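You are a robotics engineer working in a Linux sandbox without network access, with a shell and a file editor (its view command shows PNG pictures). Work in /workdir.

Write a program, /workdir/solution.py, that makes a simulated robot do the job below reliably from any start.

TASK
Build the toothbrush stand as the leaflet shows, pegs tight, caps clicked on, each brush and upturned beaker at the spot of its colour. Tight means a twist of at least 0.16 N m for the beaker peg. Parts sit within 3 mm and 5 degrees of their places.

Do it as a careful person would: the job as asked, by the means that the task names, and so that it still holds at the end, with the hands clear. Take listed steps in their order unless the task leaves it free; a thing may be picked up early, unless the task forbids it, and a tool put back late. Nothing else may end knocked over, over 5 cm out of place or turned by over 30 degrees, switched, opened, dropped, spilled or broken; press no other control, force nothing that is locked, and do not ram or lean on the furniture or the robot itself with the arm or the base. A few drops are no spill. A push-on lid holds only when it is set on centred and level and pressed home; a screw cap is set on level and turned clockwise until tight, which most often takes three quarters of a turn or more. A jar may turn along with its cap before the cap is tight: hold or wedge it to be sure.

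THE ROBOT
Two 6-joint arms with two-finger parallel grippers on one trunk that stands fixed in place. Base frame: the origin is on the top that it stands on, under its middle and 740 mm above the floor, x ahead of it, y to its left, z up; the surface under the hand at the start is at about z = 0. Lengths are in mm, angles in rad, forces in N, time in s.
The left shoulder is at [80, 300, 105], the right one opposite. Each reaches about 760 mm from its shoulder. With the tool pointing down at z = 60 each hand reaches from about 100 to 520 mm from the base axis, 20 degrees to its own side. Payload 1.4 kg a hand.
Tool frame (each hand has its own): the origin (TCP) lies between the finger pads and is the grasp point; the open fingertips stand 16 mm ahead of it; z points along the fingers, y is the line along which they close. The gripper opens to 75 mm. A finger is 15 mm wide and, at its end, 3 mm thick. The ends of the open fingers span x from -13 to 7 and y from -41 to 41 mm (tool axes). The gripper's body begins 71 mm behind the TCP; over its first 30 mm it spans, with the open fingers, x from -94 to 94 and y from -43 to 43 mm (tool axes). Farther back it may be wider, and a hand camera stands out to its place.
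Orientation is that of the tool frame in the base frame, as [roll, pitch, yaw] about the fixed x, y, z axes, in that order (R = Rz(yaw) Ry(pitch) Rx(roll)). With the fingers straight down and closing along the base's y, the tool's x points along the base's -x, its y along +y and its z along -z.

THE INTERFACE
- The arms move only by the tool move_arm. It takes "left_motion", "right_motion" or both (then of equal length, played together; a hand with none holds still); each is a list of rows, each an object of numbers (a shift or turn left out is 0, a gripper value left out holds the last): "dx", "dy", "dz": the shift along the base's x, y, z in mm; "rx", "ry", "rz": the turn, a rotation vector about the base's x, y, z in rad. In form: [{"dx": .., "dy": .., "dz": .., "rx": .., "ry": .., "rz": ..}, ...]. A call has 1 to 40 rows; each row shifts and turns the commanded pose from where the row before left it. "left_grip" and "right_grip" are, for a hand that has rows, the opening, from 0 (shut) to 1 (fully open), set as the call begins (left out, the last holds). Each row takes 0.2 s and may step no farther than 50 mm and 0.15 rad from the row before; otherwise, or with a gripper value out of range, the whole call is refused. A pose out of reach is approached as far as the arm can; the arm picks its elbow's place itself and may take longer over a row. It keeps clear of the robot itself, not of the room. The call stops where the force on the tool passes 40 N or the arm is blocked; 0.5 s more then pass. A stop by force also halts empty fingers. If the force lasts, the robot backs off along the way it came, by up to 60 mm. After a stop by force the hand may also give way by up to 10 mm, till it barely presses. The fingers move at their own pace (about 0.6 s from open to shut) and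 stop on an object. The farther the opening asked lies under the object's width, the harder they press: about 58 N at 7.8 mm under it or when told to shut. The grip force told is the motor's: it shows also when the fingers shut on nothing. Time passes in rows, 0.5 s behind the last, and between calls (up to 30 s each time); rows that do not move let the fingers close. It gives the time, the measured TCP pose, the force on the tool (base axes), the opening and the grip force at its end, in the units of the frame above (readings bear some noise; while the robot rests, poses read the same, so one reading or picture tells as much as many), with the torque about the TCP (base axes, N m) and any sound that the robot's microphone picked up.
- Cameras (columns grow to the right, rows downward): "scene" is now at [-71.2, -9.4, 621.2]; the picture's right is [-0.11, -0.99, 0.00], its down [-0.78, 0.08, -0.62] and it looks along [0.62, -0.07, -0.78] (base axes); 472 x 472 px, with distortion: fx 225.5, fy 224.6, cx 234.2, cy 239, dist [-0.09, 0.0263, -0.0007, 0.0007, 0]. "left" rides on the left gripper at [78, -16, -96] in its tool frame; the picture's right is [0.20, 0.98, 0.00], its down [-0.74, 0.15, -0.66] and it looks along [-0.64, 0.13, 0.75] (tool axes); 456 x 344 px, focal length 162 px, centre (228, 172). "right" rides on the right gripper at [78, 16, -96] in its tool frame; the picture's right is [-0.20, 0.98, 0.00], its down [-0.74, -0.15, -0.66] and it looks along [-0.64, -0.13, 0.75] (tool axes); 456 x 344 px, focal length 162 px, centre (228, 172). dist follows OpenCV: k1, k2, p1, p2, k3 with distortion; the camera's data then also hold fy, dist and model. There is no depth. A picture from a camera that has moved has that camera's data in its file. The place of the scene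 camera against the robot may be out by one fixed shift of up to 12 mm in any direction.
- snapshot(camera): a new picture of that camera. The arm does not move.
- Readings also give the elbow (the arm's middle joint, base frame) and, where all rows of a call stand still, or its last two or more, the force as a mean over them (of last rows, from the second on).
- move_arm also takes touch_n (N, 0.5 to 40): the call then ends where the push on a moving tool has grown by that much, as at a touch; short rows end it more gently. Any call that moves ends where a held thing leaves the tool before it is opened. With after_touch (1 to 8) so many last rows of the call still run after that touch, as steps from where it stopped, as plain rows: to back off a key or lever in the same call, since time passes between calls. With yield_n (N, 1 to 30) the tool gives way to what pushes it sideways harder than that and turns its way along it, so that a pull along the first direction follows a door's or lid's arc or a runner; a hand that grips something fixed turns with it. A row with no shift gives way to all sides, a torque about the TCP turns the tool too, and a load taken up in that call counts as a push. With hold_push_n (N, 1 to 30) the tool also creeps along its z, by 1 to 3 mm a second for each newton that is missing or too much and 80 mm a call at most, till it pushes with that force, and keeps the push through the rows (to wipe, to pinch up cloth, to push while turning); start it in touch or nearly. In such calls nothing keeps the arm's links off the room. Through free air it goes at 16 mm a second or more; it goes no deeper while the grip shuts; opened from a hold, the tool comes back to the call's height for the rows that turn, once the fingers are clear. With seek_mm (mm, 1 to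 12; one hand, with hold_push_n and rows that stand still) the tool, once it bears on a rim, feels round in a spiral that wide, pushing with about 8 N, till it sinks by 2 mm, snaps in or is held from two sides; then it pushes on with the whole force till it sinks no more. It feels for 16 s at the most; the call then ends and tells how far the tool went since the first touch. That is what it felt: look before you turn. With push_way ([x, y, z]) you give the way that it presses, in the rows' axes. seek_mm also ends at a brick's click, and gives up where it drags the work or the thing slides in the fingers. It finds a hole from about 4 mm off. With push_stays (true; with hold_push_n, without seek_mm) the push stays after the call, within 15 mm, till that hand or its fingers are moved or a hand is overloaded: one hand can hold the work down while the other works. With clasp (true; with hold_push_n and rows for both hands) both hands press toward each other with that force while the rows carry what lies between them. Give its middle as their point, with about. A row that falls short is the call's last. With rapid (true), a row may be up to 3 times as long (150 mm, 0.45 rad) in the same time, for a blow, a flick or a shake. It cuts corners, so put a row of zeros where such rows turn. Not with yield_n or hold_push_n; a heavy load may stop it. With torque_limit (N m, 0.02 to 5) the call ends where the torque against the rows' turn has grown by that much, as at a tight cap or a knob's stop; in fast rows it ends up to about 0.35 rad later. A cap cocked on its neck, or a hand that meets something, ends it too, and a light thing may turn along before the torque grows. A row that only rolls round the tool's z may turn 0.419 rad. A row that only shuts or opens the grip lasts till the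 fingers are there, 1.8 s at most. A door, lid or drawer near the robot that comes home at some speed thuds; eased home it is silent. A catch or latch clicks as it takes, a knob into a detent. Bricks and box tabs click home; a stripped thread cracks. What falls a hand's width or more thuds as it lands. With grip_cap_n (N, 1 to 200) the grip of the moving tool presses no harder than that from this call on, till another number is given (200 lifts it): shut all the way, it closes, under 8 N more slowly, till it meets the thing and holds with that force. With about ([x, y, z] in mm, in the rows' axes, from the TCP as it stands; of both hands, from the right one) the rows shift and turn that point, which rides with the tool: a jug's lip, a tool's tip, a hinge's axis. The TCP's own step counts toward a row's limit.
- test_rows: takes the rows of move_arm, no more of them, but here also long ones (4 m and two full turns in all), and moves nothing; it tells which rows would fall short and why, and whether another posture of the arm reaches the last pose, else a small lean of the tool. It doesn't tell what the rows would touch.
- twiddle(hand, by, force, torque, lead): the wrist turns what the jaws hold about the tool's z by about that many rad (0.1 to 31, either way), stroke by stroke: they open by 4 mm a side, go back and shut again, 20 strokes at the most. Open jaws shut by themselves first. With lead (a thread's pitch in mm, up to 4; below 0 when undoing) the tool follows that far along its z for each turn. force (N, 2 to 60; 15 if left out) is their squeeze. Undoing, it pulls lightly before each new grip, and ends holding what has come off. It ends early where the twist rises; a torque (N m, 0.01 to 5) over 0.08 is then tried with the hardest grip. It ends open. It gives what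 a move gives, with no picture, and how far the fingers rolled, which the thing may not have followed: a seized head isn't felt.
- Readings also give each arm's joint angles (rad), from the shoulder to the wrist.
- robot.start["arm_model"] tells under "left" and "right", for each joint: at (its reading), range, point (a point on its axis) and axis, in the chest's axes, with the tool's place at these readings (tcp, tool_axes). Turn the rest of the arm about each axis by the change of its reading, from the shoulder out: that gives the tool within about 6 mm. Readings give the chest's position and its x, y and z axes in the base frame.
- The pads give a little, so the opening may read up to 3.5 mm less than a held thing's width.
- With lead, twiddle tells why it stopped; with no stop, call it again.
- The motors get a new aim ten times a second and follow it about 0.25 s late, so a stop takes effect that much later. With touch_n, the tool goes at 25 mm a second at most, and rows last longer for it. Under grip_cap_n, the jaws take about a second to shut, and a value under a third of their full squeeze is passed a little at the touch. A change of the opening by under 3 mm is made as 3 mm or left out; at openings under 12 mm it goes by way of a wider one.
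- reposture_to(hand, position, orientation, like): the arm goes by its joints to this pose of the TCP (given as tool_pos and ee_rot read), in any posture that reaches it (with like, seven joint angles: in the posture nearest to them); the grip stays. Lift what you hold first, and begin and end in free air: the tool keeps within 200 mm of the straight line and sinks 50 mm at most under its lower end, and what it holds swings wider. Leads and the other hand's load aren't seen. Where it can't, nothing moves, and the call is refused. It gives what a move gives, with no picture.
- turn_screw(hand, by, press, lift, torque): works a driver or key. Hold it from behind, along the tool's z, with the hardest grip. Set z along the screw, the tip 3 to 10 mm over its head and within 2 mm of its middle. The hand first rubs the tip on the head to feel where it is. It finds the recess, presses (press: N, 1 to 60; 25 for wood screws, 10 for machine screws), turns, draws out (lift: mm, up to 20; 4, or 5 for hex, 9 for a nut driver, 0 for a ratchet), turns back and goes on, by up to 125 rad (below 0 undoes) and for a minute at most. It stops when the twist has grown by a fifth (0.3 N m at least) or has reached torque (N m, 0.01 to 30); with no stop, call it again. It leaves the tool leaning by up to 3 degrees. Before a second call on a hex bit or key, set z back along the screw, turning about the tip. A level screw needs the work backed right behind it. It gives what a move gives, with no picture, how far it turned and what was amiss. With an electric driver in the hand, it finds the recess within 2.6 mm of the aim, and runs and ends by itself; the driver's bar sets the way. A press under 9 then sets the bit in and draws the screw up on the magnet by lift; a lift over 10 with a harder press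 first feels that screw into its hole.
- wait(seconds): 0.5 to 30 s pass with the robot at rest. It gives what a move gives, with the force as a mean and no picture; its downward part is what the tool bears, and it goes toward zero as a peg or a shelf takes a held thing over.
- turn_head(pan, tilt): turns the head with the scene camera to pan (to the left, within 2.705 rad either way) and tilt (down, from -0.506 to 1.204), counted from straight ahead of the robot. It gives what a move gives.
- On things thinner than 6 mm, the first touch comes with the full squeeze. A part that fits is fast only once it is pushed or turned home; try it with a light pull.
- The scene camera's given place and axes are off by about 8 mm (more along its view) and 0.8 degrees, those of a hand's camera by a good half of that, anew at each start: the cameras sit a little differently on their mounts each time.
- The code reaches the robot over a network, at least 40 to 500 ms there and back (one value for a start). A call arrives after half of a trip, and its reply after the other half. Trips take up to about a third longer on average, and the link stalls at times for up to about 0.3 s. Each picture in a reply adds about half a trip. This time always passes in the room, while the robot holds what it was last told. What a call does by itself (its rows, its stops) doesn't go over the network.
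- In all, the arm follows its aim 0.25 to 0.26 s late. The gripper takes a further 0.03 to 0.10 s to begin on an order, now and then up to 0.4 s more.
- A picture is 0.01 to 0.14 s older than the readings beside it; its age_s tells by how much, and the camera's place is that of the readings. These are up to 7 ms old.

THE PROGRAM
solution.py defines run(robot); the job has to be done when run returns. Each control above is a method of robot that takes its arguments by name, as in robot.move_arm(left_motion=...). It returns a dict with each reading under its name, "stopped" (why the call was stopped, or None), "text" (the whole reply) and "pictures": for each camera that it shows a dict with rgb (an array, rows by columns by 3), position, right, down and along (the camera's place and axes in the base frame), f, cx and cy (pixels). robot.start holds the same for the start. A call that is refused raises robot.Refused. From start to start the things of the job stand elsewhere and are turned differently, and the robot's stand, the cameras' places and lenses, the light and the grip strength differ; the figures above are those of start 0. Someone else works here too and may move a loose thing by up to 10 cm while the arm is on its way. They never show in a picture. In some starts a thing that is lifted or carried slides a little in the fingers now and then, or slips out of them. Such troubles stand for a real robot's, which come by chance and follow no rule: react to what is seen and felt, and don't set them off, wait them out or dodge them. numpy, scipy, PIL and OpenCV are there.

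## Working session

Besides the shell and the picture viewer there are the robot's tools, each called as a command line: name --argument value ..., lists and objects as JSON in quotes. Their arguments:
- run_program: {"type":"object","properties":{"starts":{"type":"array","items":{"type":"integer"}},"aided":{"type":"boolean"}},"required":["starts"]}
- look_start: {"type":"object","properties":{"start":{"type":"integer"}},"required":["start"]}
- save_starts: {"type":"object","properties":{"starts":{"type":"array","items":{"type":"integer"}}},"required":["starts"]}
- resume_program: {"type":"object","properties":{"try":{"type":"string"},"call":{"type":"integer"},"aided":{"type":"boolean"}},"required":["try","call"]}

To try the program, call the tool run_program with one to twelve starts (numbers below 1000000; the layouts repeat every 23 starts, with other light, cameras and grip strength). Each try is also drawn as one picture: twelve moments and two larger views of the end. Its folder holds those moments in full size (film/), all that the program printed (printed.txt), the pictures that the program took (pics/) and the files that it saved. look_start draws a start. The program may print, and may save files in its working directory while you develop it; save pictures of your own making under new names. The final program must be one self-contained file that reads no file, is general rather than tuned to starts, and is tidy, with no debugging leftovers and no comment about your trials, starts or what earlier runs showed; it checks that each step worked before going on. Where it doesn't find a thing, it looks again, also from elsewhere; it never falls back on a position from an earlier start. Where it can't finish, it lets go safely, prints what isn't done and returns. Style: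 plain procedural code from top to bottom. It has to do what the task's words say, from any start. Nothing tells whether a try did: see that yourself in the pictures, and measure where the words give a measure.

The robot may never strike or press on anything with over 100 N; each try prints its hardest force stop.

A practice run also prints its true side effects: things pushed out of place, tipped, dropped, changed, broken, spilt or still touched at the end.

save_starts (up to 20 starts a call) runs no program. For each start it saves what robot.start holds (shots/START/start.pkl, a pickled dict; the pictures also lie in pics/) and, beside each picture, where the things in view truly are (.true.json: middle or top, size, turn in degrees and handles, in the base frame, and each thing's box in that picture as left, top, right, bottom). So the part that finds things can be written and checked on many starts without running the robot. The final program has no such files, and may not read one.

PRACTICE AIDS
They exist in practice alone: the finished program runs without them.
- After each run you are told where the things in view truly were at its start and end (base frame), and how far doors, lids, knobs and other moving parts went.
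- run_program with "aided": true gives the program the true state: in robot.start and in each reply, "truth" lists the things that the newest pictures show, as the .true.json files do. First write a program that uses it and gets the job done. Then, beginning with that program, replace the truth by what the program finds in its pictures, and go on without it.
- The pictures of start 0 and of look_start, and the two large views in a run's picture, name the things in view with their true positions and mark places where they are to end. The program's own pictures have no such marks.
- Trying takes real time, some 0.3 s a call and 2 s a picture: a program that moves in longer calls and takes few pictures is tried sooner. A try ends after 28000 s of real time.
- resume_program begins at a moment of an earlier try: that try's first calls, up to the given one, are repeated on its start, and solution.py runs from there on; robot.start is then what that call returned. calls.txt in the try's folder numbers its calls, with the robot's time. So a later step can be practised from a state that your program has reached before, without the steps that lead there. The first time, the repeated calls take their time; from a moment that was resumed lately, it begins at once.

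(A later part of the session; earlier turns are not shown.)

```bash
cd /workdir; cat src/d_filter.py src/e_vision.py
```

```text
# ---------------------------------------------------------------- what is known, and how well

world = Bag(robot=None, arms=[], things=[], fixed=[], frames=[], scene=None, covariance=np.zeros((0, 0)),
            table_colours={}, table=np.zeros((0, 2)), floor=0.0, unseen=None, spots=0)


def named(name):
    return [thing for thing in world.things if thing.name == name]


def add_unknowns(deviations):
    first = len(world.covariance)
    world.covariance = np.pad(world.covariance, (0, len(deviations)))
    slot = slice(first, first + len(deviations))
    world.covariance[slot, slot] = np.diag(np.square(deviations))
    return slot


def add_frame(pose, deviations, **more):
    frame = Bag(pose=pose, slot=add_unknowns(deviations), **more)
    world.frames.append(frame)
    return frame


def believe(frame, pose, root, support=None):
    """Starts a frame afresh at a pose, with the root of its covariance in its own axes, and maybe on a support."""
    frame.pose = pose
    world.covariance[frame.slot], world.covariance[:, frame.slot] = 0, 0
    if support:
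        link = adjoint(inv(pose) @ support.pose)
        world.covariance[frame.slot] = link @ world.covariance[support.slot]
        world.covariance[:, frame.slot] = world.covariance[:, support.slot] @ link.T
    loosen(frame, root)


def doubt_of(pose, sideways, upward, tilt, yaw, about=(0, 0, 0)):
    """The root of a covariance that is given in the parent's axes, about a point of the thing."""
    pivot = shift(*carry(pose, about))
    return adjoint(inv(pose) @ pivot) * [sideways, sideways, upward, tilt, tilt, yaw]


def loosen(frame, root):
    world.covariance[frame.slot, frame.slot] += root @ root.T


def let_wander(arm, travel):
    """The part of the joints' error that no model explains fades as they travel."""
    slot, kept = slice(arm.slot.start + 12, arm.slot.stop), 0.95 * np.exp(-2 * travel)
    arm.errors = arm.errors * np.repeat([1, 1, kept], 6)
    world.covariance[slot] *= kept
    world.covariance[:, slot] *= kept
    world.covariance[slot, slot] += np.diag(WANDER ** 2 * (1 - kept ** 2))


def attach(pose, slopes, frame):
    """Goes on from a pose to a frame fixed to it. The slopes tell how each unknown twists the result."""
    pose, slopes = pose @ frame.pose, slopes.copy()
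    if frame.slot:
        slopes[:, frame.slot] += adjoint(pose)
    return pose, slopes


def tool_with_slopes(arm, joints):
    _, slopes = attach(np.eye(4), np.zeros((6, len(world.covariance))), arm.base)
    frames = true_frames(arm, joints)
    screws = np.stack([adjoint(frames[k])[:, 3 + AXES[k]] for k in range(6)], 1)
    slopes[:, arm.slot] = np.c_[screws, screws * weights(joints), screws]
    return frames[6], slopes


def eye_of(view):
    if view.arm:
        return attach(*tool_with_slopes(view.arm, view.joints[view.arm.side]), view.arm.mount)
    return attach(view.given, np.zeros((6, len(world.covariance))), world.scene)


def place_of(thing, view):
    if thing.holder:
        return attach(*tool_with_slopes(thing.holder, view.joints[thing.holder.side]), thing)
    return attach(np.eye(4), np.zeros((6, len(world.covariance))), thing)


def expected(thing, view):
    """The thing's pose before the camera, and how each unknown twists it in its own axes."""
    (eye, eye_slopes), (place, slopes) = eye_of(view), place_of(thing, view)
    return inv(eye) @ place, adjoint(inv(place)) @ (slopes - eye_slopes)


def absorb(measure):
    """An iterated Kalman update. measure() gives the misfit and its slopes, both scaled by the noise."""
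    frames = [frame for frame in world.frames if frame.pose is not None]
    poses, errors = np.array([frame.pose for frame in frames]), [arm.errors for arm in world.arms]
    step = np.zeros(len(world.covariance))
    for _ in range(3):
        misfit, slopes = measure()
        cross = world.covariance @ slopes.T
        gain = cross @ inv(slopes @ cross + np.eye(len(misfit)))
        step = gain @ (slopes @ step - misfit)
        for frame, pose in zip(frames, poses @ twist([step[frame.slot] for frame in frames])):
            frame.pose = pose
        for arm, before in zip(world.arms, errors):
            arm.errors = before + step[arm.slot]
    world.covariance -= gain @ cross.T
    world.covariance = (world.covariance + world.covariance.T) / 2


def absorb_sighting(thing, view, sighting):
    def measure():
        pose, slopes = expected(thing, view)
        return sighting.weight @ (untwist(inv(sighting.pose) @ pose) - sighting.rest), sighting.weight @ slopes
    absorb(measure)


# ---------------------------------------------------------------- pictures

def view_of(camera, picture):
    """A picture with its lens, its colours against those of the table, and the robot as it then stood."""
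    arm = next((arm for arm in world.arms if arm.side == camera), None)
    rgb = np.asarray(picture["rgb"], np.float32)
    view = Bag(arm=arm, given=given_pose(picture), rgb=rgb, light=(rgb / 255) ** 2.2, maps={},
               focal=np.array([picture["f"], picture.get("fy", picture["f"])]),
               middle=np.array([picture["cx"], picture["cy"]]) - 0.5, lens=np.array(picture.get("dist", [0.0] * 5)))
    if arm:
        note_joints(arm, solve(arm.shoulder, view.given @ inv(arm.given_mount)))
    view.joints = {arm.side: arm.joints for arm in world.arms}
    view.hands = {arm.side: Bag(name="hand", paint="dark", solids=hand_solids(arm.gap), gap=arm.gap, holder=arm,
                                pose=np.eye(4), slot=None, coarse=3, loose=False) for arm in world.arms}
    logs = np.log(rgb + 4)
    colours = np.dstack([logs[..., 0] - logs[..., 2], logs[..., 1] - (logs[..., 0] + logs[..., 2]) / 2, logs.mean(2)])
    lit = colours[:150 if arm else None:2, ::2].reshape(-1, 3)
    lit = lit[lit[:, 2] > np.median(lit[:, 2]) - 0.6]
    bluest = lit[:, 0] < np.percentile(lit[:, 0], 8) + 0.08
    table, before = np.median(lit[bluest], 0), world.table_colours.get(camera)
    if before is not None and table[0] > before[0] + 0.06:
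        table = before
    world.table_colours[camera] = table
    view.colours = colours - table
    return view


def given_pose(picture):
    axes = Rotation.from_matrix(np.c_[picture["right"], picture["down"], picture["along"]])
    return pose_of(axes.as_matrix(), np.array(picture["position"], float))


def likeness(view, paint):
    """How much each pixel looks like a paint, from 0 to 1."""
    if paint not in view.maps:
        low, high = np.array(PAINTS[paint], np.float32).T
        outside = np.maximum(np.maximum(low - view.colours, view.colours - high), 0) / np.float32([0.05, 0.04, 0.13])
        view.maps[paint] = np.exp(-0.5 * (outside ** 2).sum(2))
    return view.maps[paint]


def distort(view, flat):
    k1, k2, p1, p2, k3 = view.lens
    if not k1:
        return flat
    square = np.minimum((flat ** 2).sum(-1, keepdims=True), 4)
    return (flat * (1 + square * (k1 + square * (k2 + square * k3)))
            + 2 * flat[..., :1] * flat[..., 1:] * [p1, p2] + (square + 2 * flat ** 2) * [p2, p1])


def pixels_of(view, points):
    return distort(view, points[..., :2] / np.maximum(points[..., 2:], 1)) * view.focal + view.middle


def rays_of(view, pixels):
    flat = wanted = (pixels - view.middle) / view.focal
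    for _ in range(6):
        flat = flat + wanted - distort(view, flat)
    return np.concatenate([flat, np.ones_like(flat[..., :1])], -1)


def lookup(image, pixels):
    return cv2.remap(image, pixels.astype(np.float32), None, cv2.INTER_LINEAR, borderMode=cv2.BORDER_REPLICATE)


def stage(view):
    """All known solids and the balls of the arms, in the camera's frame."""
    to_eye = inv(eye_of(view)[0])
    things = [thing for thing in world.things + world.fixed if thing.pose is not None]
    things += [view.hands[view.arm.side]] if view.arm else []
    tools = {arm.side: true_frames(arm, view.joints[arm.side])[6] for arm in world.arms}
    poses = [to_eye @ (tools[thing.holder.side] @ thing.pose if thing.holder else thing.pose) for thing in things]
    balls = [robot_balls(arm, view.joints[arm.side],
                         np.zeros((0, 4)) if arm is view.arm else hand_balls(arm, view.hands[arm.side].gap))
             for arm in world.arms]
    return Bag(things=list(zip(things, poses)), centres=carry(to_eye, np.concatenate([b[0] for b in balls])),
               radii=np.concatenate([b[1] for b in balls]))


def first_hits(things, rays):
    """For rays from the camera: the depth of the first solid they meet, and the number of its thing."""
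    depths, owners, ways = np.full(len(rays), np.inf), np.full(len(rays), -1), unit(rays)
    for number, (thing, pose) in enumerate(things):
        for solid in thing.solids:
            if solid.role == "mark":
                continue
            centre = carry(pose, solid.centre)
            along = ways @ centre
            near = np.flatnonzero((centre @ centre - along ** 2 < solid.radius ** 2) & (along > -solid.radius))
            if len(near):
                normals = solid.normals @ pose[:3, :3].T
                rates = rays[near] @ normals.T + 1e-12
                reach = (solid.offsets + normals @ pose[:3, 3]) / rates
                entry, leave = np.where(rates < 0, reach, -np.inf).max(1), np.where(rates > 0, reach, np.inf).min(1)
                hit = (entry < leave) & (entry > 0) & (entry < depths[near])
                depths[near[hit]], owners[near[hit]] = entry[hit], number
    return depths, owners


def behind_arms(scenery, points):
    ways = unit(points)
    along = ways @ scenery.centres.T
    crossed = (scenery.centres ** 2).sum(1) - along ** 2 < (scenery.radii + 3) ** 2
    return (crossed & (along > 0) & (along < norm(points, axis=1)[:, None])).any(1)


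def solid_edges(view, solid, pose):
    """Points on the outline and the creases of a solid: each with a neighbour along the edge and one on the face."""
    eye = -pose[:3, 3] @ pose[:3, :3]
    front = solid.normals @ eye > solid.offsets
    one, other = front[solid.edges[:, 2]], front[solid.edges[:, 3]]
    chosen = (one != other) | (one & other & solid.sharp & (solid.role == "body"))
    edges, crease = solid.edges[chosen], (one & other)[chosen]
    if not len(edges):
        return np.zeros((0, 10))
    starts, ends = solid.corners[edges[:, 0]], solid.corners[edges[:, 1]]
    lengths = norm(unit(starts - eye) - unit(ends - eye), axis=1) * view.focal[0] + 1e-9
    count = int(np.clip(lengths.sum() / 2.5, 16, 200))
    stations = (np.arange(count) + 0.5) * lengths.sum() / count
    k = np.searchsorted(np.cumsum(lengths), stations)
    share = ((np.cumsum(lengths)[k] - stations) / lengths[k])[:, None]
    points = starts[k] * share + ends[k] * (1 - share)
    faces = np.where(front[edges[k, 3]], edges[k, 3], edges[k, 2])
    return np.c_[points, points + 0.01 * unit(ends - starts)[k], points + 0.01 * unit(solid.middles[faces] - points),
                 crease[k]]


def visible_edges(view, scenery, thing, pose):
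    """The edges of a thing that the camera can see, with normals that point away from its paint."""
    solids = [solid for solid in thing.solids if solid.role != "blind"]
    found = [solid_edges(view, solid, pose) for solid in solids]
    mark = np.repeat([solid.role == "mark" for solid in solids], [len(rows) for rows in found])
    found = np.concatenate(found)
    crease, seen = found[:, 9] > 0, carry(pose, found[:, :9].reshape(-1, 3, 3))
    pixels, along, inward = np.moveaxis(pixels_of(view, seen), 1, 0)
    normals = unit((along - pixels)[:, ::-1] * [1, -1])
    normals *= (np.sign(((pixels - inward) * normals).sum(1)) * np.where(mark, -1, 1))[:, None]
    seen, size = seen[:, 0], np.array(view.rgb.shape[1::-1])
    k = np.flatnonzero((seen[:, 2] > 15) & (pixels > 3).all(1) & (pixels < size - 4).all(1))
    things = [(thing, pose)] + [entry for entry in scenery.things if entry[0] is not thing]
    beside = [rays_of(view, pixels[k] + side * normals[k]) for side in (2, -2)]
    depths, owners = (hits.reshape(3, -1) for hits in first_hits(things, np.concatenate([seen[k] / seen[k, 2:]] + beside)))
    alike = np.array([other.paint == thing.paint for other, _ in things] + [False])[owners[1]]
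    hidden = (depths[0] < seen[k, 2] - 1) | ((depths[1:] < seen[k, 2] - 3) & (owners[1:] > 0)).any(0)
    k = k[~hidden & ~(alike & ~crease[k] & ~mark[k]) & ~behind_arms(scenery, seen[k])]
    return Bag(points=found[k, :3], pixels=pixels[k], normals=normals[k], crease=crease[k], mark=mark[k],
               share=len(k) / max(len(found), 1))


def edge_slopes(view, edges, pose):
    """How far each edge moves along its normal, in pixels, with each component of a twist of the thing."""
    seen = carry(pose, edges.points)
    across = edges.normals * view.focal / seen[:, 2:]
    pull = np.c_[across, -(across * seen[:, :2]).sum(1) / seen[:, 2]] @ pose[:3, :3]
    return np.c_[pull, np.cross(edges.points, pull)]


def match_edges(view, paint, edges, reach):
    """How far along each normal the picture has an edge with the paint behind it, and whether it has one."""
    steps = np.arange(-reach - 2.5, reach + 2.6, 0.5)
    line = edges.pixels[:, None] + steps[:, None] * edges.normals[:, None]
    sideways = (edges.normals[:, ::-1] * [0.7, -0.7])[:, None]
    light = sum(lookup(view.light, line + k * sideways) for k in (-1, 0, 1)) / 3
    painted = lookup(likeness(view, paint), line)
    change = norm(np.gradient(light, axis=1), axis=2)
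    contrast = norm(np.gradient(light ** 0.45, axis=1), axis=2)
    inner = slice(5, -5)
    peaks = (contrast[:, inner] >= contrast[:, 4:-6]) & (contrast[:, inner] >= contrast[:, 6:-4])
    before, after = np.maximum(painted[:, 1:-9], painted[:, 3:-7]), painted[:, 9:-1]
    scores = peaks * np.minimum(contrast[:, inner], 0.05) * before * np.where(edges.crease[:, None], 1, 1 - 0.7 * after)
    best = (scores * np.exp(-0.5 * (steps[inner] / reach) ** 2)).argmax(1)
    rows = np.arange(len(best))
    window = change[rows[:, None], best[:, None] + np.arange(2, 9)]
    window = np.maximum(window - 0.3 * window.max(1, keepdims=True), 1e-9)
    return steps[best + 5] + window @ np.arange(-1.5, 1.6, 0.5) / window.sum(1), scores[rows, best] > 0.005


def rough_fit(view, scenery, thing, pose, root):
    """Draws poses from what is known and keeps closing in on those that best enclose the thing's paint."""
    mean, spread = np.zeros(6), 1.3 * np.eye(6)
    for _ in range(7):
        edges = visible_edges(view, scenery, thing, pose @ twist(root @ mean))
        k = np.flatnonzero(~edges.crease)
        if len(k) < 8:
            break
        reach = np.sqrt(((edge_slopes(view, edges, pose) @ root @ spread) ** 2).sum(1).mean())
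        if reach < 1:
            break
        k, blur = k[::1 + len(k) // 90], np.clip(reach / 2, 1, 5)
        painted = cv2.GaussianBlur(likeness(view, thing.paint), (0, 0), blur)
        draws = mean + RANDOM.normal(size=(300, 6)) @ spread.T
        pixels = pixels_of(view, carry(pose @ twist(draws @ root.T), edges.points[k]))
        step = (blur + 0.5) * edges.normals[k]
        scores = (lookup(painted, pixels - step) - lookup(painted, pixels + step)).mean(1) - 0.002 * (draws ** 2).sum(1)
        best = draws[np.argsort(-scores)[:30]]
        mean, spread = best.mean(0), np.linalg.cholesky(np.cov(best.T) + 0.1 * spread @ spread.T)
    return mean


def fit(view, scenery, thing, pose, root):
    """Fits a thing's edges to the picture, from a pose before the camera and the root of its covariance."""
    guess = rough_fit(view, scenery, thing, pose, root)
    for reach in (4, 3, 2, 1.5):
        fitted = pose @ twist(root @ guess)
        edges = visible_edges(view, scenery, thing, fitted)
        if (~edges.crease).sum() < 8:
            return None
        offsets, found = match_edges(view, thing.paint, edges, reach)
        slopes = edge_slopes(view, edges, fitted)
        noise, rates, start = max(reach / 5, 0.35) * np.where(edges.crease, 1.5, 1), slopes @ root, guess
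        misses = offsets
        for scale in (4, 2, 1, 1):
            trust = found / noise ** 2 / (1 + (misses / noise / scale) ** 2)
            guess = np.linalg.solve(rates.T * trust @ rates + np.eye(6), rates.T * trust @ (offsets + rates @ start))
            misses = offsets - rates @ (guess - start)
    good = (found & (np.abs(misses) < 0.8))[~edges.crease]
    information = slopes.T * trust @ slopes + 1e-6 * np.eye(6) / MODEL_ERROR ** 2
    alone = np.linalg.solve(information, slopes.T * trust @ offsets)
    weight = np.linalg.cholesky(inv(inv(information) + np.diag((thing.coarse + 2 * (not view.arm)) * MODEL_ERROR) ** 2)).T
    return Bag(pose=fitted, weight=weight, rest=alone, quality=good.mean(), count=good.sum(), share=edges.share,
               surprise=norm(guess), best=pose @ twist(root @ guess), edges=edges, offsets=offsets, found=found)
```

```bash
cd /workdir; cat src/f_find.py src/g_plan.py src/h_move.py
```

```text
# ---------------------------------------------------------------- finding things and keeping track of them

def root_of(covariance):
    values, vectors = np.linalg.eigh(covariance)
    return vectors * np.sqrt(np.maximum(values, 0))


def convincing(sighting):
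    return sighting is not None and sighting.quality > 0.6 and sighting.count >= 10 and sighting.surprise < 6


def play_of(thing):
    """The root of the covariance of a slip in the fingers or of a nudge."""
    if thing.holder:
        return adjoint(inv(thing.pose)) * [4, 0.3, 4, 0.02, 0.12, 0.02]
    return doubt_of(thing.pose, 4, 0.5, 0.02, 0.08 * (thing.kind.symmetry < 24 or thing.pose[2, 2] < 0.9), thing.points.mean(0))


def track(thing, view):
    """Looks for a thing where it is expected. True if seen, False if it is not there, None if it is out of sight."""
    pose, slopes = expected(thing, view)
    scenery = stage(view)
    edges = visible_edges(view, scenery, thing, pose)
    if (~edges.crease).sum() < 11:
        return None
    covariance = slopes @ world.covariance @ slopes.T + np.diag(2 * thing.coarse * MODEL_ERROR) ** 2
    sighting = fit(view, scenery, thing, pose, root_of(covariance))
    if thing.loose and view.arm and not (convincing(sighting) and sighting.surprise < 4 and sighting.quality > 0.8):
        play = play_of(thing)
        shifted = fit(view, scenery, thing, pose, root_of(covariance + play @ play.T))
        if convincing(shifted) and (not convincing(sighting) or shifted.quality > sighting.quality + 0.1
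                                    or sighting.surprise > shifted.surprise + 4):
            print("    shifted", thing.name, untwist(inv(pose) @ shifted.best).round(2))  # dev
            loosen(thing, play)
            sighting = shifted
    thing.sighting = sighting
    if not convincing(sighting):
        return False
    absorb_sighting(thing, view, sighting)
    return True


def unexplained(view, scenery):
    """The pixels that show neither the robot nor a known thing."""
    height, width = view.rgb.shape[:2]
    grid = np.stack(np.meshgrid(np.arange(1, width, 3), np.arange(1, height, 3)), -1)
    rays = rays_of(view, grid.reshape(-1, 2))
    covered = (first_hits(scenery.things, rays)[1] >= 0) | behind_arms(scenery, 2000 * rays)
    covered = cv2.resize(covered.reshape(grid.shape[:2]).astype(np.uint8), None, fx=3, fy=3, interpolation=cv2.INTER_NEAREST)
    return np.pad(cv2.dilate(covered, np.ones((5, 5))) == 0, (0, 2), "edge")[:height, :width]


def on_level(view, pixels, height):
    """Where the rays through pixels come down to a height; far away if they do not."""
    eye = eye_of(view)[0]
    ways = rays_of(view, pixels) @ eye[:3, :3].T
    return eye[:3, 3] + ways * (eye[2, 3] - height) / np.maximum(-ways[..., 2:], 1e-3)


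def guesses(thing, view, free, rests):
    """For each patch of a thing's paint and each way it can rest, the poses on the table that fill the patch best."""
    to_eye, size = inv(eye_of(view)[0]), np.sort(np.ptp(thing.points, axis=0))
    mask = cv2.morphologyEx(((likeness(view, thing.paint) > 0.5) & free).astype(np.uint8), cv2.MORPH_OPEN, np.ones((2, 2)))
    mask = binary_fill_holes(cv2.morphologyEx(mask, cv2.MORPH_CLOSE, np.ones((3, 3))))
    evidence = np.pad(np.float32(np.where(mask, 1, -1 * free))[1:-1, 1:-1], 1)
    _, _, stats, middles = cv2.connectedComponentsWithStats(mask.astype(np.uint8))
    yaws = np.arange(72) * PI / 36
    for area, middle in zip(stats[1:, 4], middles[1:]):
        for rest in rests:
            points = carry(rest, thing.points)
            centre = points.mean(0)
            spot = on_level(view, middle, centre[2])
            if not over_table(spot) or not 0.12 < area * (carry(to_eye, spot)[2] / view.focal[0]) ** 2 / size[1:].prod() < 4:
                continue
            slides = RANDOM.normal(size=(2, 80, 72)) * size[2] * np.linspace(0, 0.2, 80)[:, None]
            poses = shift(spot[0] + slides[0], spot[1] + slides[1]) @ turn(Z, yaws) @ shift(*-centre[:2])
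            spokes = (points - centre)[::1 + len(points) // 40]
            inner, outer = (lookup(evidence, pixels_of(view, carry(to_eye @ poses.reshape(-1, 4, 4), centre + scale * spokes)))
                            .reshape(80, 72, -1) for scale in (0.85, 1.2))
            scores = np.where(inner.mean(2) > 0.1, inner.mean(2) - 0.3 * (outer > 0.5).mean(2), -np.inf)
            period = 2 * PI / (thing.kind.symmetry if rest[2, 2] > 0.9 else 1)
            for _ in range(3):
                k = np.unravel_index(scores.argmax(), scores.shape)
                if scores[k] > -np.inf:
                    yield poses[k] @ rest
                scores[:, np.abs((yaws - yaws[k[1]] + period / 2) % period - period / 2) < 0.5] = -np.inf


def map_table(view):
    """Adds what a picture shows of the table top to its known outline."""
    mask = cv2.erode((likeness(view, "table") > 0.6).astype(np.uint8), np.ones((3, 3)))
    _, labels, stats, _ = cv2.connectedComponentsWithStats(mask)
    rows, columns = np.nonzero(np.isin(labels, np.flatnonzero(stats[:, 4] > 1500)) & (mask > 0))
    points = on_level(view, np.c_[columns, rows][::7], 0)[:, :2]
    points = np.r_[world.table, points[norm(points, axis=1) < 1200]].astype(np.float32)
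    world.table = cv2.convexHull(points)[:, 0]


def over_table(point, margin=-10):
    """Whether a point is on the table and about within reach."""
    return cv2.pointPolygonTest(world.table, (float(point[0]), float(point[1])), True) > margin \
        and min(norm(point[:2] - arm.shoulder[:2, 3]) for arm in world.arms) < 720


def try_guesses(thing, view, poses, fixture=None):
    """Puts a thing at the pose that the picture bears out best, if it bears out any."""
    scenery, to_eye, results = stage(view), inv(eye_of(view)[0]), []
    middle, size = thing.points.mean(0), np.ptp(thing.points, axis=0).max()
    for pose in poses:
        root = doubt_of(pose, 1, 0.5, 0.03, 0.1) if fixture else doubt_of(pose, 3 + size / 20, thing.coarse, 0.015, 0.1, middle)
        eye_slopes = adjoint(inv(pose)) @ eye_of(view)[1]
        if not fixture:
            root = root_of(root @ root.T + eye_slopes @ world.covariance @ eye_slopes.T)
        sighting = fit(view, scenery, thing, to_eye @ pose, root)
        if convincing(sighting) and sighting.share > 0.25:
            results.append((sighting.count * sighting.quality ** 3, inv(to_eye) @ sighting.best, pose, sighting))
    if not results:
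        return False
    _, pose, guess, thing.sighting = max(results, key=lambda result: result[0])
    if fixture:
        believe(thing, guess, doubt_of(guess, 0.8, 0.3, 0.02, 0.15 if thing.name == "brush" else 0.02), fixture)
    else:
        level = shift(*carry(pose, middle)[:2]) @ turn(Z, untwist(pose @ inv(guess))[5]) @ shift(*-carry(guess, middle)[:2]) @ guess
        believe(thing, level, doubt_of(level, 30, 0.2, 0.002, 0.3 * (thing.kind.symmetry < 24 or level[2, 2] < 0.9), middle))
    absorb_sighting(thing, view, thing.sighting)
    return True


# ---------------------------------------------------------------- keeping clear

LEVERS = np.array([400, 400, 350, 230, 170, 110])
SIGHT = 40.0
NOTHING = np.zeros((0, 3))


def other_arm(arm):
    return next(other for other in world.arms if other is not arm)


def distances(points, thing):
    """How far points are at least from a thing."""
    local = (points - thing.pose[:3, 3]) @ thing.pose[:3, :3]
    return np.min([(local @ solid.normals.T - solid.offsets).max(1) for solid in thing.solids if solid.role != "mark"], 0)


def obstacles():
    """The things that stand about, and the room over a fixture whose parts have not all been seen yet."""
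    things = [thing for thing in world.things + world.fixed if thing.pose is not None and not thing.holder]
    for name, (holder, holes, depth) in FIXTURES.items():
        fixture = named(holder)[0]
        if fixture.pose is not None and any(thing.pose is None and not thing.handled for thing in named(name)):
            height = depth + KINDS[name].points[:, 2].max()
            things.append(Bag(pose=fixture.pose, solids=[box(0, 0, 0, height, 2 * holes[-1] + 30, 40)]))
    return things


def clearance(arm, joints, gap, load=NOTHING, ignoring=None):
    """The least distance of the arm and its load from everything else, up to SIGHT. Large parts count as padded."""
    joints = np.asarray(joints)
    centres, radii = robot_balls(arm, joints, np.r_[hand_balls(arm, gap), np.c_[load, np.full(len(load), 2)]])
    radii[:len(LINK_BALLS + HAND_BALLS + CAMERA_BALLS)] += 4
    points, sizes = centres.reshape(-1, 3), np.tile(radii, len(joints))
    beyond_wrist = np.tile(np.arange(len(radii)) >= len(LINK_BALLS), len(joints))
    room = np.minimum(points[:, 2] - sizes - world.floor * beyond_wrist, SIGHT)
    for thing in obstacles():
        if thing is ignoring:
            continue
        corners = carry(thing.pose, np.concatenate([solid.corners for solid in thing.solids]))
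        near = np.flatnonzero(points[:, 2] - sizes < corners[:, 2].max() + SIGHT)
        for axis in (X, Y):
            near = near[np.abs(points[near, axis] - (corners[:, axis].max() + corners[:, axis].min()) / 2)
                        < np.ptp(corners[:, axis]) / 2 + sizes[near] + SIGHT]
        if thing is arm.pedestal:
            near = near[beyond_wrist[near]]
        room[near] = np.minimum(room[near], distances(points[near], thing) - sizes[near])
    other = other_arm(arm)
    far_centres, far_radii = robot_balls(other, other.rest, hand_balls(other, FULL_GAP))
    near = np.flatnonzero(((points > far_centres.min(0) - 150) & (points < far_centres.max(0) + 150)).all(1))
    if len(near):
        room[near] = np.minimum(room[near], (cdist(points[near], far_centres) - far_radii).min(1) - sizes[near] - 10)
    room, hand = room.reshape(len(joints), -1), slice(len(LINK_BALLS), None)
    for k in range(5):
        room[:, hand] = np.minimum(room[:, hand], norm(centres[:, hand] - centres[:, k:k + 1], axis=2) - radii[hand] - radii[k])
    return room.min(1)


def load_of(arm):
    return carry(arm.held.pose, arm.held.points) if arm.held else NOTHING


def travel(one, other):
    return norm((one - other) * LEVERS, axis=-1)


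def route(arm, goal, gap, margin=20):
    """Joint waypoints from where the arm is to the goal, or None: the shortest clear way through random postures."""
    ends, load = np.array([arm.joints, goal]), load_of(arm)
    at_ends = clearance(arm, ends, gap, load)

    def clear(joints):
        needed = np.minimum(margin, (at_ends - 1.5 + 0.2 * np.maximum(travel(joints[:, None], ends) - 10, 0)).min(1))
        return clearance(arm, joints, gap, load) >= needed

    for count, spread in ((0, 0), (150, 0.15), (300, 0.3), (400, 0.5), (500, 0.8)):
        nodes = ends[0] + np.clip(RANDOM.uniform(-0.3, 1.3, (count, 1)), 0, 1) * (ends[1] - ends[0])
        nodes = np.clip(nodes + spread * (RANDOM.normal(size=(count, 6)) * [0.7, 0.7, 0.7, 1, 1, 1.5] - [0, 0.5, 0.5, 0, 0, 0]),
                        LOWEST, HIGHEST)
        nodes = np.r_[ends, nodes[clear(nodes)]] if count else ends
        costs, checked = travel(nodes[:, None], nodes) + 40, set()
        for _ in range(120):
            before = dijkstra(costs, indices=1, return_predecessors=True)[1]
            if before[0] < 0:
                break
            way = [0]
            while way[-1] != 1:
                way.append(before[way[-1]])
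            for a, b in zip(way, way[1:]):
                if (a, b) not in checked and not clear(np.linspace(nodes[a], nodes[b], 2 + int(costs[a, b] / 14))).all():
                    costs[a, b] = costs[b, a] = 0
                    break
                checked.add((a, b))
            else:
                return nodes[way]
    return None


# ---------------------------------------------------------------- moving

class Setback(Exception):
    """A step did not go as it should."""


class NoWay(Setback):
    """A posture cannot be reached; nothing has moved."""


def pose_in(reply, side):
    return pose_of(Rotation.from_euler("xyz", reply[side + "_ee_rot"]).as_matrix(), np.array(reply[side + "_tool_pos"]))


def note_joints(arm, reading):
    """The motors' readings run ahead of the links by the backlash, on the side that they pull to."""
    joints = reading - BACKLASH * np.clip(2 * (arm.aim - reading) / FRICTION, -1, 1)
    let_wander(arm, norm(joints - arm.joints))
    arm.joints = joints


def note(arm, reply):
    arm.reply, arm.gap = reply, reply[arm.side + "_finger_gap"]
    tool = pose_in(reply, arm.side)
    if reply["stopped"]:
        arm.command = tool
    arm.aim = solve(arm.shoulder, arm.command)
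    note_joints(arm, solve(arm.shoulder, tool))


def take_command(arm):
    """Makes the commanded pose a known one again, after a call that shifted it by itself."""
    arm.command = chain(arm.shoulder, np.clip(arm.joints + arm.lag.mean(0), LOWEST, HIGHEST))[6]
    note(arm, world.robot.reposture_to(hand=arm.side, position=arm.command[:3, 3].tolist(),
                                       orientation=Rotation.from_matrix(arm.command[:3, :3]).as_euler("xyz").tolist()))


def send(arm, aims, gap=None, **options):
    """Commands joint angles, one row each unless it is too long. True if the call ran to its end."""
    rows = []
    for pose in chain(arm.shoulder, np.array(aims))[6]:
        last = rows[-1][1] if rows else arm.command
        step = np.r_[pose[:3, 3] - last[:3, 3], untwist(pose @ inv(last))[3:]]
        count = 1 + int(max(norm(step[:3]) / 49, norm(step[3:]) / 0.148))
        for k in range(1, count + 1):
            reached = pose_of(twist(step * k / count)[:3, :3] @ last[:3, :3], last[:3, 3] + step[:3] * k / count)
            rows.append((dict(zip(("dx", "dy", "dz", "rx", "ry", "rz"), (step / count).tolist())), reached))
    if gap is not None:
        options[arm.side + "_grip"] = float(np.clip(gap / FULL_GAP, 0, 1))
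    for first in range(0, len(rows), 40):
        options[arm.side + "_motion"] = [row for row, _ in rows[first:first + 40]]
        arm.command = rows[first:first + 40][-1][1]
        reply = world.robot.move_arm(**options)
        note(arm, reply)
        if "out of reach" in reply["text"]:
            take_command(arm)
        if reply["stopped"] or "out of reach" in reply["text"]:
            return False
    return True


def glide(arm, path, gap=None, free=True, **options):
    """Follows joint angles, each joint aimed ahead by what friction holds it back. In free air that lag is learnt."""
    start, aims, aim, anchor = arm.joints, [], arm.aim, arm.joints
    ways = np.zeros(6)
    for joints in path:
        moving = np.abs(joints - anchor) * LEVERS > np.where(np.sign(joints - anchor) == ways, 0, 0.6)
        ways = np.where(moving, np.sign(joints - anchor), ways)
        anchor = np.where(moving, joints, anchor)
        aim = np.where(moving, joints + np.where(ways > 0, arm.lag[1], arm.lag[0]), aim)
        aims.append(np.clip(aim, LOWEST - 0.058, HIGHEST + 0.058))
    done = send(arm, aims + aims[-1:] * 2, gap, **options)
    if done and free:
        for side, way in enumerate((-1, 1)):
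            slid = (ways == way) & (way * (arm.joints - start) > 0.004)
            lag = way * np.clip(way * (arm.aim - arm.joints), 0, 3 * FRICTION)
            arm.lag[side] += 0.4 * slid * (lag - arm.lag[side])
    print("      glide", ((arm.joints - path[-1]) * 1e3).round(1), ((arm.aim - arm.joints) * 1e3).round(1), ways, ((path[-1] - start) * 1e3).round(), weights(arm.joints).round(1), file=LOG)  # dev
    return done


def go(arm, goal, gap=None):
    """Takes the arm round all known things to a posture; the other arm makes way first."""
    park(other_arm(arm))
    way = route(arm, goal, arm.gap if gap is None else gap)
    if way is None:
        raise NoWay("no clear way for the %s arm" % arm.side)
    arm.parked = False
    if not glide(arm, np.concatenate([np.linspace(a, b, 3 + int(travel(a, b) / 45))[1:] for a, b in zip(way, way[1:])]), gap):
        raise Setback("the %s arm was stopped on its way" % arm.side)


def park(arm):
    if not arm.parked:
        go(arm, arm.rest)
        arm.parked = True


def line(arm, goal, pace=6.0):
    """Joint angles along the straight way from the tool's pose to another."""
    start = tool_now(arm)
    step = np.r_[goal[:3, 3] - start[:3, 3], untwist(goal @ inv(start))[3:]]
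    count = 1 + int(max(norm(step[:3]), 150 * norm(step[3:])) / pace)
    steps = np.arange(1, count + 1)[:, None] / count * step
    path = joints_for(arm, pose_of(twist(steps)[:, :3, :3] @ start[:3, :3], start[:3, 3] + steps[:, :3]))
    if np.isnan(path).any():
        raise Setback("out of the %s arm's reach" % arm.side)
    return path


def slide(arm, goal, pace=6.0, gap=None, **options):
    return glide(arm, line(arm, goal, pace), gap, **options)


def settle(arm, goal, points, within):
    """Corrects the tool's pose until the given points of it are near enough to where the goal has them."""
    for _ in range(2):
        miss = norm(carry(tool_now(arm), points) - carry(goal, points), axis=1).max()
        print("    settle %.2f" % miss, ((joints_for(arm, goal) - arm.joints) * 1e3).round(1))  # dev
        if miss < within:
            return True
        if not slide(arm, goal):
            return False
    return False
```

```bash
cd /workdir; cat src/i_survey.py src/j_grasp.py
```

```text
# ---------------------------------------------------------------- looking round

def middle_of(thing):
    return carry(thing.pose, thing.points.mean(0))


def find(thing, view):
    """Looks for a thing in a picture: in the holes of its fixture if it starts in one, else on the table."""
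    if thing.name in FIXTURES and not thing.handled:
        name, holes, depth = FIXTURES[thing.name]
        fixture, foot = named(name)[0], named("foot")[0]
        if fixture.pose is None or not view.arm or norm(fixture.pose[:3, 3] - eye_of(view)[0][:3, 3]) > 420:
            return False
        taken = [other.pose[:2, 3] for other in named(thing.name) if other.pose is not None]
        poses = [pose_of(foot.pose[:3, :3], carry(fixture.pose, [x, 0, depth])) for x in holes]
        return try_guesses(thing, view, [pose for pose in poses if all(norm(pose[:2, 3] - at) > 15 for at in taken)], fixture)
    poses = guesses(thing, view, unexplained(view, stage(view)), thing.kind.rests[:None if thing.handled else 1])
    return try_guesses(thing, view, [pose for pose in poses if thing.name != "leaflet" or pose[:2, Y] @ pose[:2, 3] > 0])


def find_again(thing, view):
    """A thing that is not where it was may have been moved; it stays on the map unless it turns up elsewhere."""
    pose, thing.pose = thing.pose, None
    if find(thing, view):
        print("    moved", thing.name, carry(pose, thing.points.mean(0)).round(), middle_of(thing).round())  # dev
        return True
    thing.pose = pose
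    return False


def read_spots(view):
    """Adds up how much each spot on the foot looks like each paint."""
    seen = carry(expected(named("foot")[0], view)[0], SPOTS)
    pixels, scenery = pixels_of(view, seen), stage(view)
    free = (first_hits(scenery.things, seen)[0] > 0.99) & ~behind_arms(scenery, seen) \
        & (pixels > 3).all(1) & (pixels < np.array(view.rgb.shape[1::-1]) - 4).all(1)
    world.spots = world.spots + np.array([lookup(likeness(view, paint), pixels[None])[0] * free for paint in SPOT_PAINTS])


def study(view, first=()):
    """Learns what a picture has to tell: tracks the known things and looks for the missing ones."""
    eye, seen = eye_of(view)[0][:3, 3], {}
    known = [thing for thing in world.things if thing.pose is not None and not thing.holder and not any(thing is t for t in first)]
    for thing in list(first) + sorted(known, key=lambda thing: (thing.name != "foot", norm(middle_of(thing) - eye))):
        if not view.arm or thing.holder or norm(middle_of(thing) - eye) < 520 or any(thing is t for t in first):
            seen[id(thing)] = track(thing, view)
    if seen.get(id(named("foot")[0])):
        read_spots(view)
    for thing in world.things:
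        if seen.get(id(thing)) is False and thing.loose and not thing.holder and thing.place is None \
                and not (thing.sighting and thing.sighting.quality > 0.45):
            seen[id(thing)] = find_again(thing, view)
    missing = [thing for thing in world.things if thing.pose is None]
    for thing in missing:
        seen[id(thing)] = find(thing, view)
    if missing:
        pixels = pixels_of(view, carry(inv(eye_of(view)[0]), world.unseen))
        bare = cv2.erode(np.pad(likeness(view, "table")[2:-2, 2:-2], 2), np.ones((5, 5)))
        world.unseen = world.unseen[(lookup(bare, pixels[None])[0] < 0.4) | (norm(world.unseen - eye, axis=1) > 1000)] \
            if len(world.unseen) else world.unseen
    print("  look", view.arm.side if view.arm else "scene", " ".join("%s%s%s" % (t.name[:4], "" if seen[id(t)] else "!", "%d/%d" % (t.sighting.quality * 10, t.sighting.surprise) if t.sighting else "") for t in world.things if seen.get(id(t)) is not None and t.pose is not None))  # dev
    return [seen[id(thing)] for thing in first]


def snap(camera):
    return view_of(camera, world.robot.snapshot(camera=camera)["pictures"][camera])


def lookouts(arm, targets, distance):
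    """Clear postures from which the hand's camera sees one of the targets, ahead of the fingers."""
    count = 500
    targets = np.array(targets)[RANDOM.integers(len(targets), size=count)]
    outward = np.arctan2(*(targets - arm.shoulder[:3, 3]).T[1::-1]) + RANDOM.normal(0, 0.6, count)
    tools = shift(*targets.T) @ turn(Z, outward) @ turn(Y, PI - RANDOM.uniform(-0.1, 1.0, count)) \
        @ turn(Z, RANDOM.uniform(-1.4, 1.4, count)) @ shift(0, 0, 96 - distance * RANDOM.uniform(0.85, 1.25, count))
    joints = joints_for(arm, tools, 0, 0)
    joints = joints[~np.isnan(joints[:, 0])]
    return joints[clearance(arm, joints, FULL_GAP) > 30] if len(joints) else joints


def in_view(arm, joints, points):
    """Which points lie in the free part of the hand camera's picture, unless something hides them."""
    to_eye = inv(true_frames(arm, joints)[6] @ arm.mount.pose)
    x, y, z = carry(to_eye, points).T
    inside = (np.abs(x) < 1.25 * z) & (y > -z) & (y < -0.2 * z) & (z < 480)
    things = [(thing, to_eye @ thing.pose) for thing in world.things + world.fixed if thing.pose is not None and not thing.holder]
    inside[inside] = first_hits(things, np.c_[x, y, z][inside])[0] > 1 - 25 / z[inside]
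    return inside


def look_from(options):
    """Takes a picture from the first of some arms' postures that can be reached, and tells which that was."""
    for arm, joints in options[:6]:
        try:
            go(arm, joints)
        except NoWay:
            continue
        study(snap(arm.side))
        return arm
    return None


def calibrate(arm, count):
    """Views the foot from postures as unlike as can be, which shows the arm's errors."""
    foot, done, scale = named("foot")[0], [], np.array([2, 2, 2, 2, 2, 1])
    top = carry(foot.pose, foot.points[foot.points[:, 2] > 10])
    for _ in range(count):
        options = lookouts(arm, carry(foot.pose, [(x, 0, FOOT_TOP) for x in (-90, 0, 90)]), 290)
        novelty = np.minimum(cdist(options * scale, done).min(1), 1.6) if done else 0
        options = options[np.argsort(travel(options, arm.joints) / 600 - novelty)][:30]
        if look_from([(arm, joints) for joints in options if in_view(arm, joints, top).mean() > 0.55]):
            done.append(arm.joints * scale)


def table_points():
    grid = np.stack(np.meshgrid(np.arange(-300, 800, 30), np.arange(-800, 801, 30), 0), -1).reshape(-1, 3).astype(float)
    return np.array([point for point in grid if over_table(point)])


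def likely_places(missing):
    """Points worth a look, with their worth: over a fixture whose parts are missing, else table not yet seen bare."""
    for name, (holder, holes, depth) in FIXTURES.items():
        fixture = named(holder)[0]
        if fixture.pose is not None and any(thing.name == name and not thing.handled for thing in missing):
            heights = depth + np.array([0.4, 1]) * KINDS[name].points[:, 2].max()
            return carry(fixture.pose, [(x, 0, z) for x in holes for z in heights]), np.ones(2 * len(holes))
    known = [thing for thing in world.things + world.fixed if thing.pose is not None and not thing.holder]
    world.unseen = world.unseen[np.min([distances(world.unseen + [0, 0, 5], thing) for thing in known], 0) > 15]
    if len(world.unseen) < 5:
        world.unseen = table_points()
    return world.unseen, np.exp(-(norm(world.unseen - world.interest, axis=1) / 400) ** 2)


def explore(wanted):
    """Looks round until the wanted things are found."""
    for count in range(17):
        missing = [thing for thing in wanted if thing.pose is None]
        if not missing:
            return
        if count == 16:
            raise Setback("could not find: " + ", ".join(thing.name for thing in missing))
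        points, worth = likely_places(missing)
        options = [(arm, joints) for arm in world.arms
                   for joints in lookouts(arm, RANDOM.choice(points, 50, p=worth / worth.sum()), 300)[:40]]
        options.sort(key=lambda option: -worth @ in_view(*option, points)
                     / (1500 + travel(option[1], option[0].joints) + RANDOM.uniform(0, 600)))
        arm = look_from(options)
        if arm:
            world.unseen = world.unseen[~in_view(arm, arm.joints, world.unseen)]
        study(snap("scene"))


def rise(arm):
    """Lifts the hand straight up from where it starts, leaning it outward as far as the wrist needs."""
    tool = tool_now(arm)
    path = joints_for(arm, shift(z=np.linspace(15, max(235 - tool[2, 3], 15), 8)) @ tool, lean=0.9)
    if not np.isnan(path[0, 0]):
        glide(arm, path[~np.isnan(path[:, 0])], FULL_GAP)
    arm.rest = arm.joints


def choose_rest(arm):
    """A folded posture, swung out of the other arm's way if there is room."""
    swings = np.arange(-1.0, 1.3, 0.1)
    options = np.array([[-arm.sign * swing, -0.45, 1.5, 1.25, 0, 0] for swing in swings])
    arm.rest = options[np.argmax(clearance(arm, options, FULL_GAP) - 8 * np.abs(swings - 0.5))]


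def survey():
    pictures, foot = world.robot.start["pictures"], named("foot")[0]
    for arm in world.arms:
        view = view_of(arm.side, pictures[arm.side])
        track(view.hands[arm.side], view)
    view = view_of("scene", pictures["scene"])
    map_table(view)
    world.unseen = table_points()
    study(view)
    for arm in world.arms:
        rise(arm)
    view = snap("scene")
    map_table(view)
    study(view)
    if foot.pose is None:
        raise Setback("could not find the foot")
    back = carry(inv(foot.pose), np.c_[world.table, 0 * world.table[:, 0]])[:, 1].max()
    print("back", back)  # dev
    world.fixed.append(Bag(name="wall", paint=None, holder=None, pose=foot.pose,
                           solids=[box(0, back + 50, 0, 900, 2000, 100), box(0, back - 55, 0, 220, 2000, 110)]))
    world.floor, world.interest = 130, foot.pose[:3, 3]
    for arm in world.arms:
        choose_rest(arm)
        go(arm, arm.rest)
        arm.parked = True
    study(snap("scene"))
    for arm in world.arms:
        calibrate(arm, 4)
        study(snap("scene"))
    explore(world.things)
    world.floor = 0
    anchor = foot.pose

    def measure():
        slopes = np.zeros((6, len(world.covariance)))
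        slopes[:, foot.slot] = np.diag(10 / MODEL_ERROR)
        return untwist(inv(anchor) @ foot.pose) * 10 / MODEL_ERROR, slopes
    absorb(measure)


# ---------------------------------------------------------------- choosing grasps

def grasps_of(kind):
    """All ways to hold a kind of thing, by hold and tilt, and by the turn about its z."""
    if kind.grasps is None:
        x, z, width, reach, tilt = np.array([hold + (tilt,) for hold in kind.holds for tilt in np.arange(-24, 24) * PI / 24]).T
        poses = turn(Z, np.arange(kind.turns) * 2 * PI / kind.turns) \
            @ (shift(x, 0, z) @ turn(Y, tilt) @ turn(X, PI) @ shift(z=-reach))[:, None]
        points = carry(inv(poses), kind.points)
        ahead, across, depth = np.moveaxis(points, -1, 0)
        cuts = np.array(FINGER_CUTS)[::-1]
        between = (depth < 16) & (ahead < 10) & (ahead > np.interp(depth, cuts[:, 0], cuts[:, 2]) - 2)
        balls = np.array(HAND_BALLS + CAMERA_BALLS + [(x, -y, z, r) for x, y, z, r in CAMERA_BALLS])
        fits = ((np.abs(across) * between).max(2) < width[:, None] / 2 + 1.5) \
            & ((norm(points[..., None, :] - balls[:, :3], axis=-1) - balls[:, 3]).min((2, 3)) > 4)
        kind.grasps = Bag(poses=poses, tilt=tilt, width=width, back=np.maximum(28 - (depth * between).min(2), 40),
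                          cost=np.where(fits, np.abs(x)[:, None] / 100, np.inf))
    return kind.grasps


def assess(arm, thing, pose, joint):
    """The cost of each grasp for taking a thing from a pose or leaving it there."""
    grasps = grasps_of(thing.kind)
    tools = pose @ grasps.poses
    tilt = grasps.tilt[:, None]
    allowed = (tools[..., 2, 2] < -0.2) & (tilt > joint.tilts[0] - 0.01) & (tilt < joint.tilts[1] + 0.01)
    costs = np.where(allowed, grasps.cost + joint.care * np.abs(tilt), np.inf)
    k = np.nonzero(costs < np.inf)
    stations = [shift(z=height) @ tools[k] for height in (0, 8, joint.lift / 2, joint.lift)] \
        + [tools[k] @ shift(z=-share * grasps.back[k]) for share in (0.5, 1)]
    joints = joints_for(arm, np.array(stations), -LEEWAY, np.array([0, 0, 0.03, 0.1, 0.1, 0.2])[:, None])
    reached = ~np.isnan(joints).any((0, 2))
    costs[k] += np.where(reached, 0.5 * (1 + tools[k][:, 2, 2]) + 0.3 * joints[0, :, 4] ** 2 + 0.05 * joints[0, :, 5] ** 2, np.inf)
    if reached.any():
        room = clearance(arm, joints[:, reached].reshape(-1, 6), grasps.width[0] + 2 * thing.kind.spare, ignoring=thing).reshape(6, -1)
        costs[k[0][reached], k[1][reached]] += np.where(room.min(0) > 0.5, (2 / (np.maximum(room, 0) + 1)).sum(0), np.inf)
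    return costs


def site(thing, pose, joint, blocked=()):
    """A pose of a thing with the costs of both arms. Grasps that its symmetry makes alike count as their best one."""
    costs = np.array([assess(arm, thing, pose, joint) for arm in world.arms])
    for k in blocked:
        costs[k] += 3
    costs = costs.reshape(2, costs.shape[1], thing.kind.symmetry, -1)
    return Bag(pose=pose, joint=joint, costs=costs.min(2), copies=costs.argmin(2))


def stopovers(thing, count):
    """Where a thing could be set down to be gripped anew: at random on bare table, or a brush in the rack."""
    others = [other for other in obstacles() if other is not thing]
    if thing.name == "brush":
        _, holes, depth = FIXTURES["brush"]
        for pose in named("rack")[0].pose @ shift(np.array(holes), 0, depth):
            if all(norm(other.pose[:3, 3] - pose[:3, 3]) > 15 for other in named("brush") if other.pose is not None):
                yield from ((pose @ turn(Z, yaw), JOINTS["rack"]) for yaw in np.arange(8) * PI / 4)
    points = table_points()
    points = points[np.min([distances(points + [0, 0, 5], other) for other in others], 0) > 50]
    nearness = np.exp(-(norm(points - named("foot")[0].pose[:3, 3], axis=1) / 220) ** 2)
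    for point in RANDOM.choice(points, count, p=nearness / nearness.sum()):
        rest = thing.kind.rests[RANDOM.integers(len(thing.kind.rests))]
        pose = shift(*point) @ turn(Z, RANDOM.uniform(-PI, PI)) @ shift(*-carry(rest, thing.points).mean(0)[:2]) @ rest
        outline = carry(pose, thing.points)
        if min(distances(outline, other).min() for other in others) > 25 and all(over_table(p, 60) for p in outline[::10]):
            yield pose, JOINTS["table"]


def plan(thing, place, count):
    """The first move on the cheapest way to a place on the foot, with stopovers unless count is 0; or None."""
    sites = [site(thing, thing.pose, thing.joint, thing.missed), site(thing, named("foot")[0].pose @ place, JOINTS[thing.name])]
    if not all((entry.costs < np.inf).any() for entry in sites):
        return None
    sites += [site(thing, *stop) for stop in thing.stops + (list(stopovers(thing, count)) if count else [])]
    table = np.array([entry.costs.ravel() for entry in sites])
    moves = np.array([(row + table).min(1) for row in table]) + 5
    totals, onward = dijkstra(np.where(moves < np.inf, moves, 0), indices=1, return_predecessors=True)
    if totals[0] == np.inf:
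        return None
    start, end, later = sites[0], sites[onward[0]], onward[onward[0]]
    k = np.unravel_index((start.costs + end.costs).argmin(), start.costs.shape)
    grasps, period = grasps_of(thing.kind), start.costs.shape[2]
    which = (k[1], start.copies[k] * period + k[2])
    return Bag(thing=thing, arm=world.arms[k[0]], key=(k[0],) + which, grasp=grasps.poses[which], back=grasps.back[which],
               width=grasps.width[k[1]], opening=grasps.width[k[1]] + 2 * thing.kind.spare, tilt=grasps.tilt[k[1]],
               goal=end.pose @ turn(Z, (end.copies[k] - start.copies[k]) * 2 * PI / thing.kind.symmetry), joint=end.joint,
               place=place if end is sites[1] else None, cost=totals[0],
               stops=[(sites[later].pose, sites[later].joint)] if later > 1 else [])


def choose(tasks):
    """The best next move for any of some things with their places."""
    for count in (0, 60, 150, 300):
        moves = []
        for thing, place in tasks:
            moves += filter(None, [plan(thing, place, count)])
            if moves and count:
                break
        if moves:
            return min(moves, key=lambda move: move.cost)
    raise Setback("no way to take the %s to its place" % tasks[0][0].name)
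```

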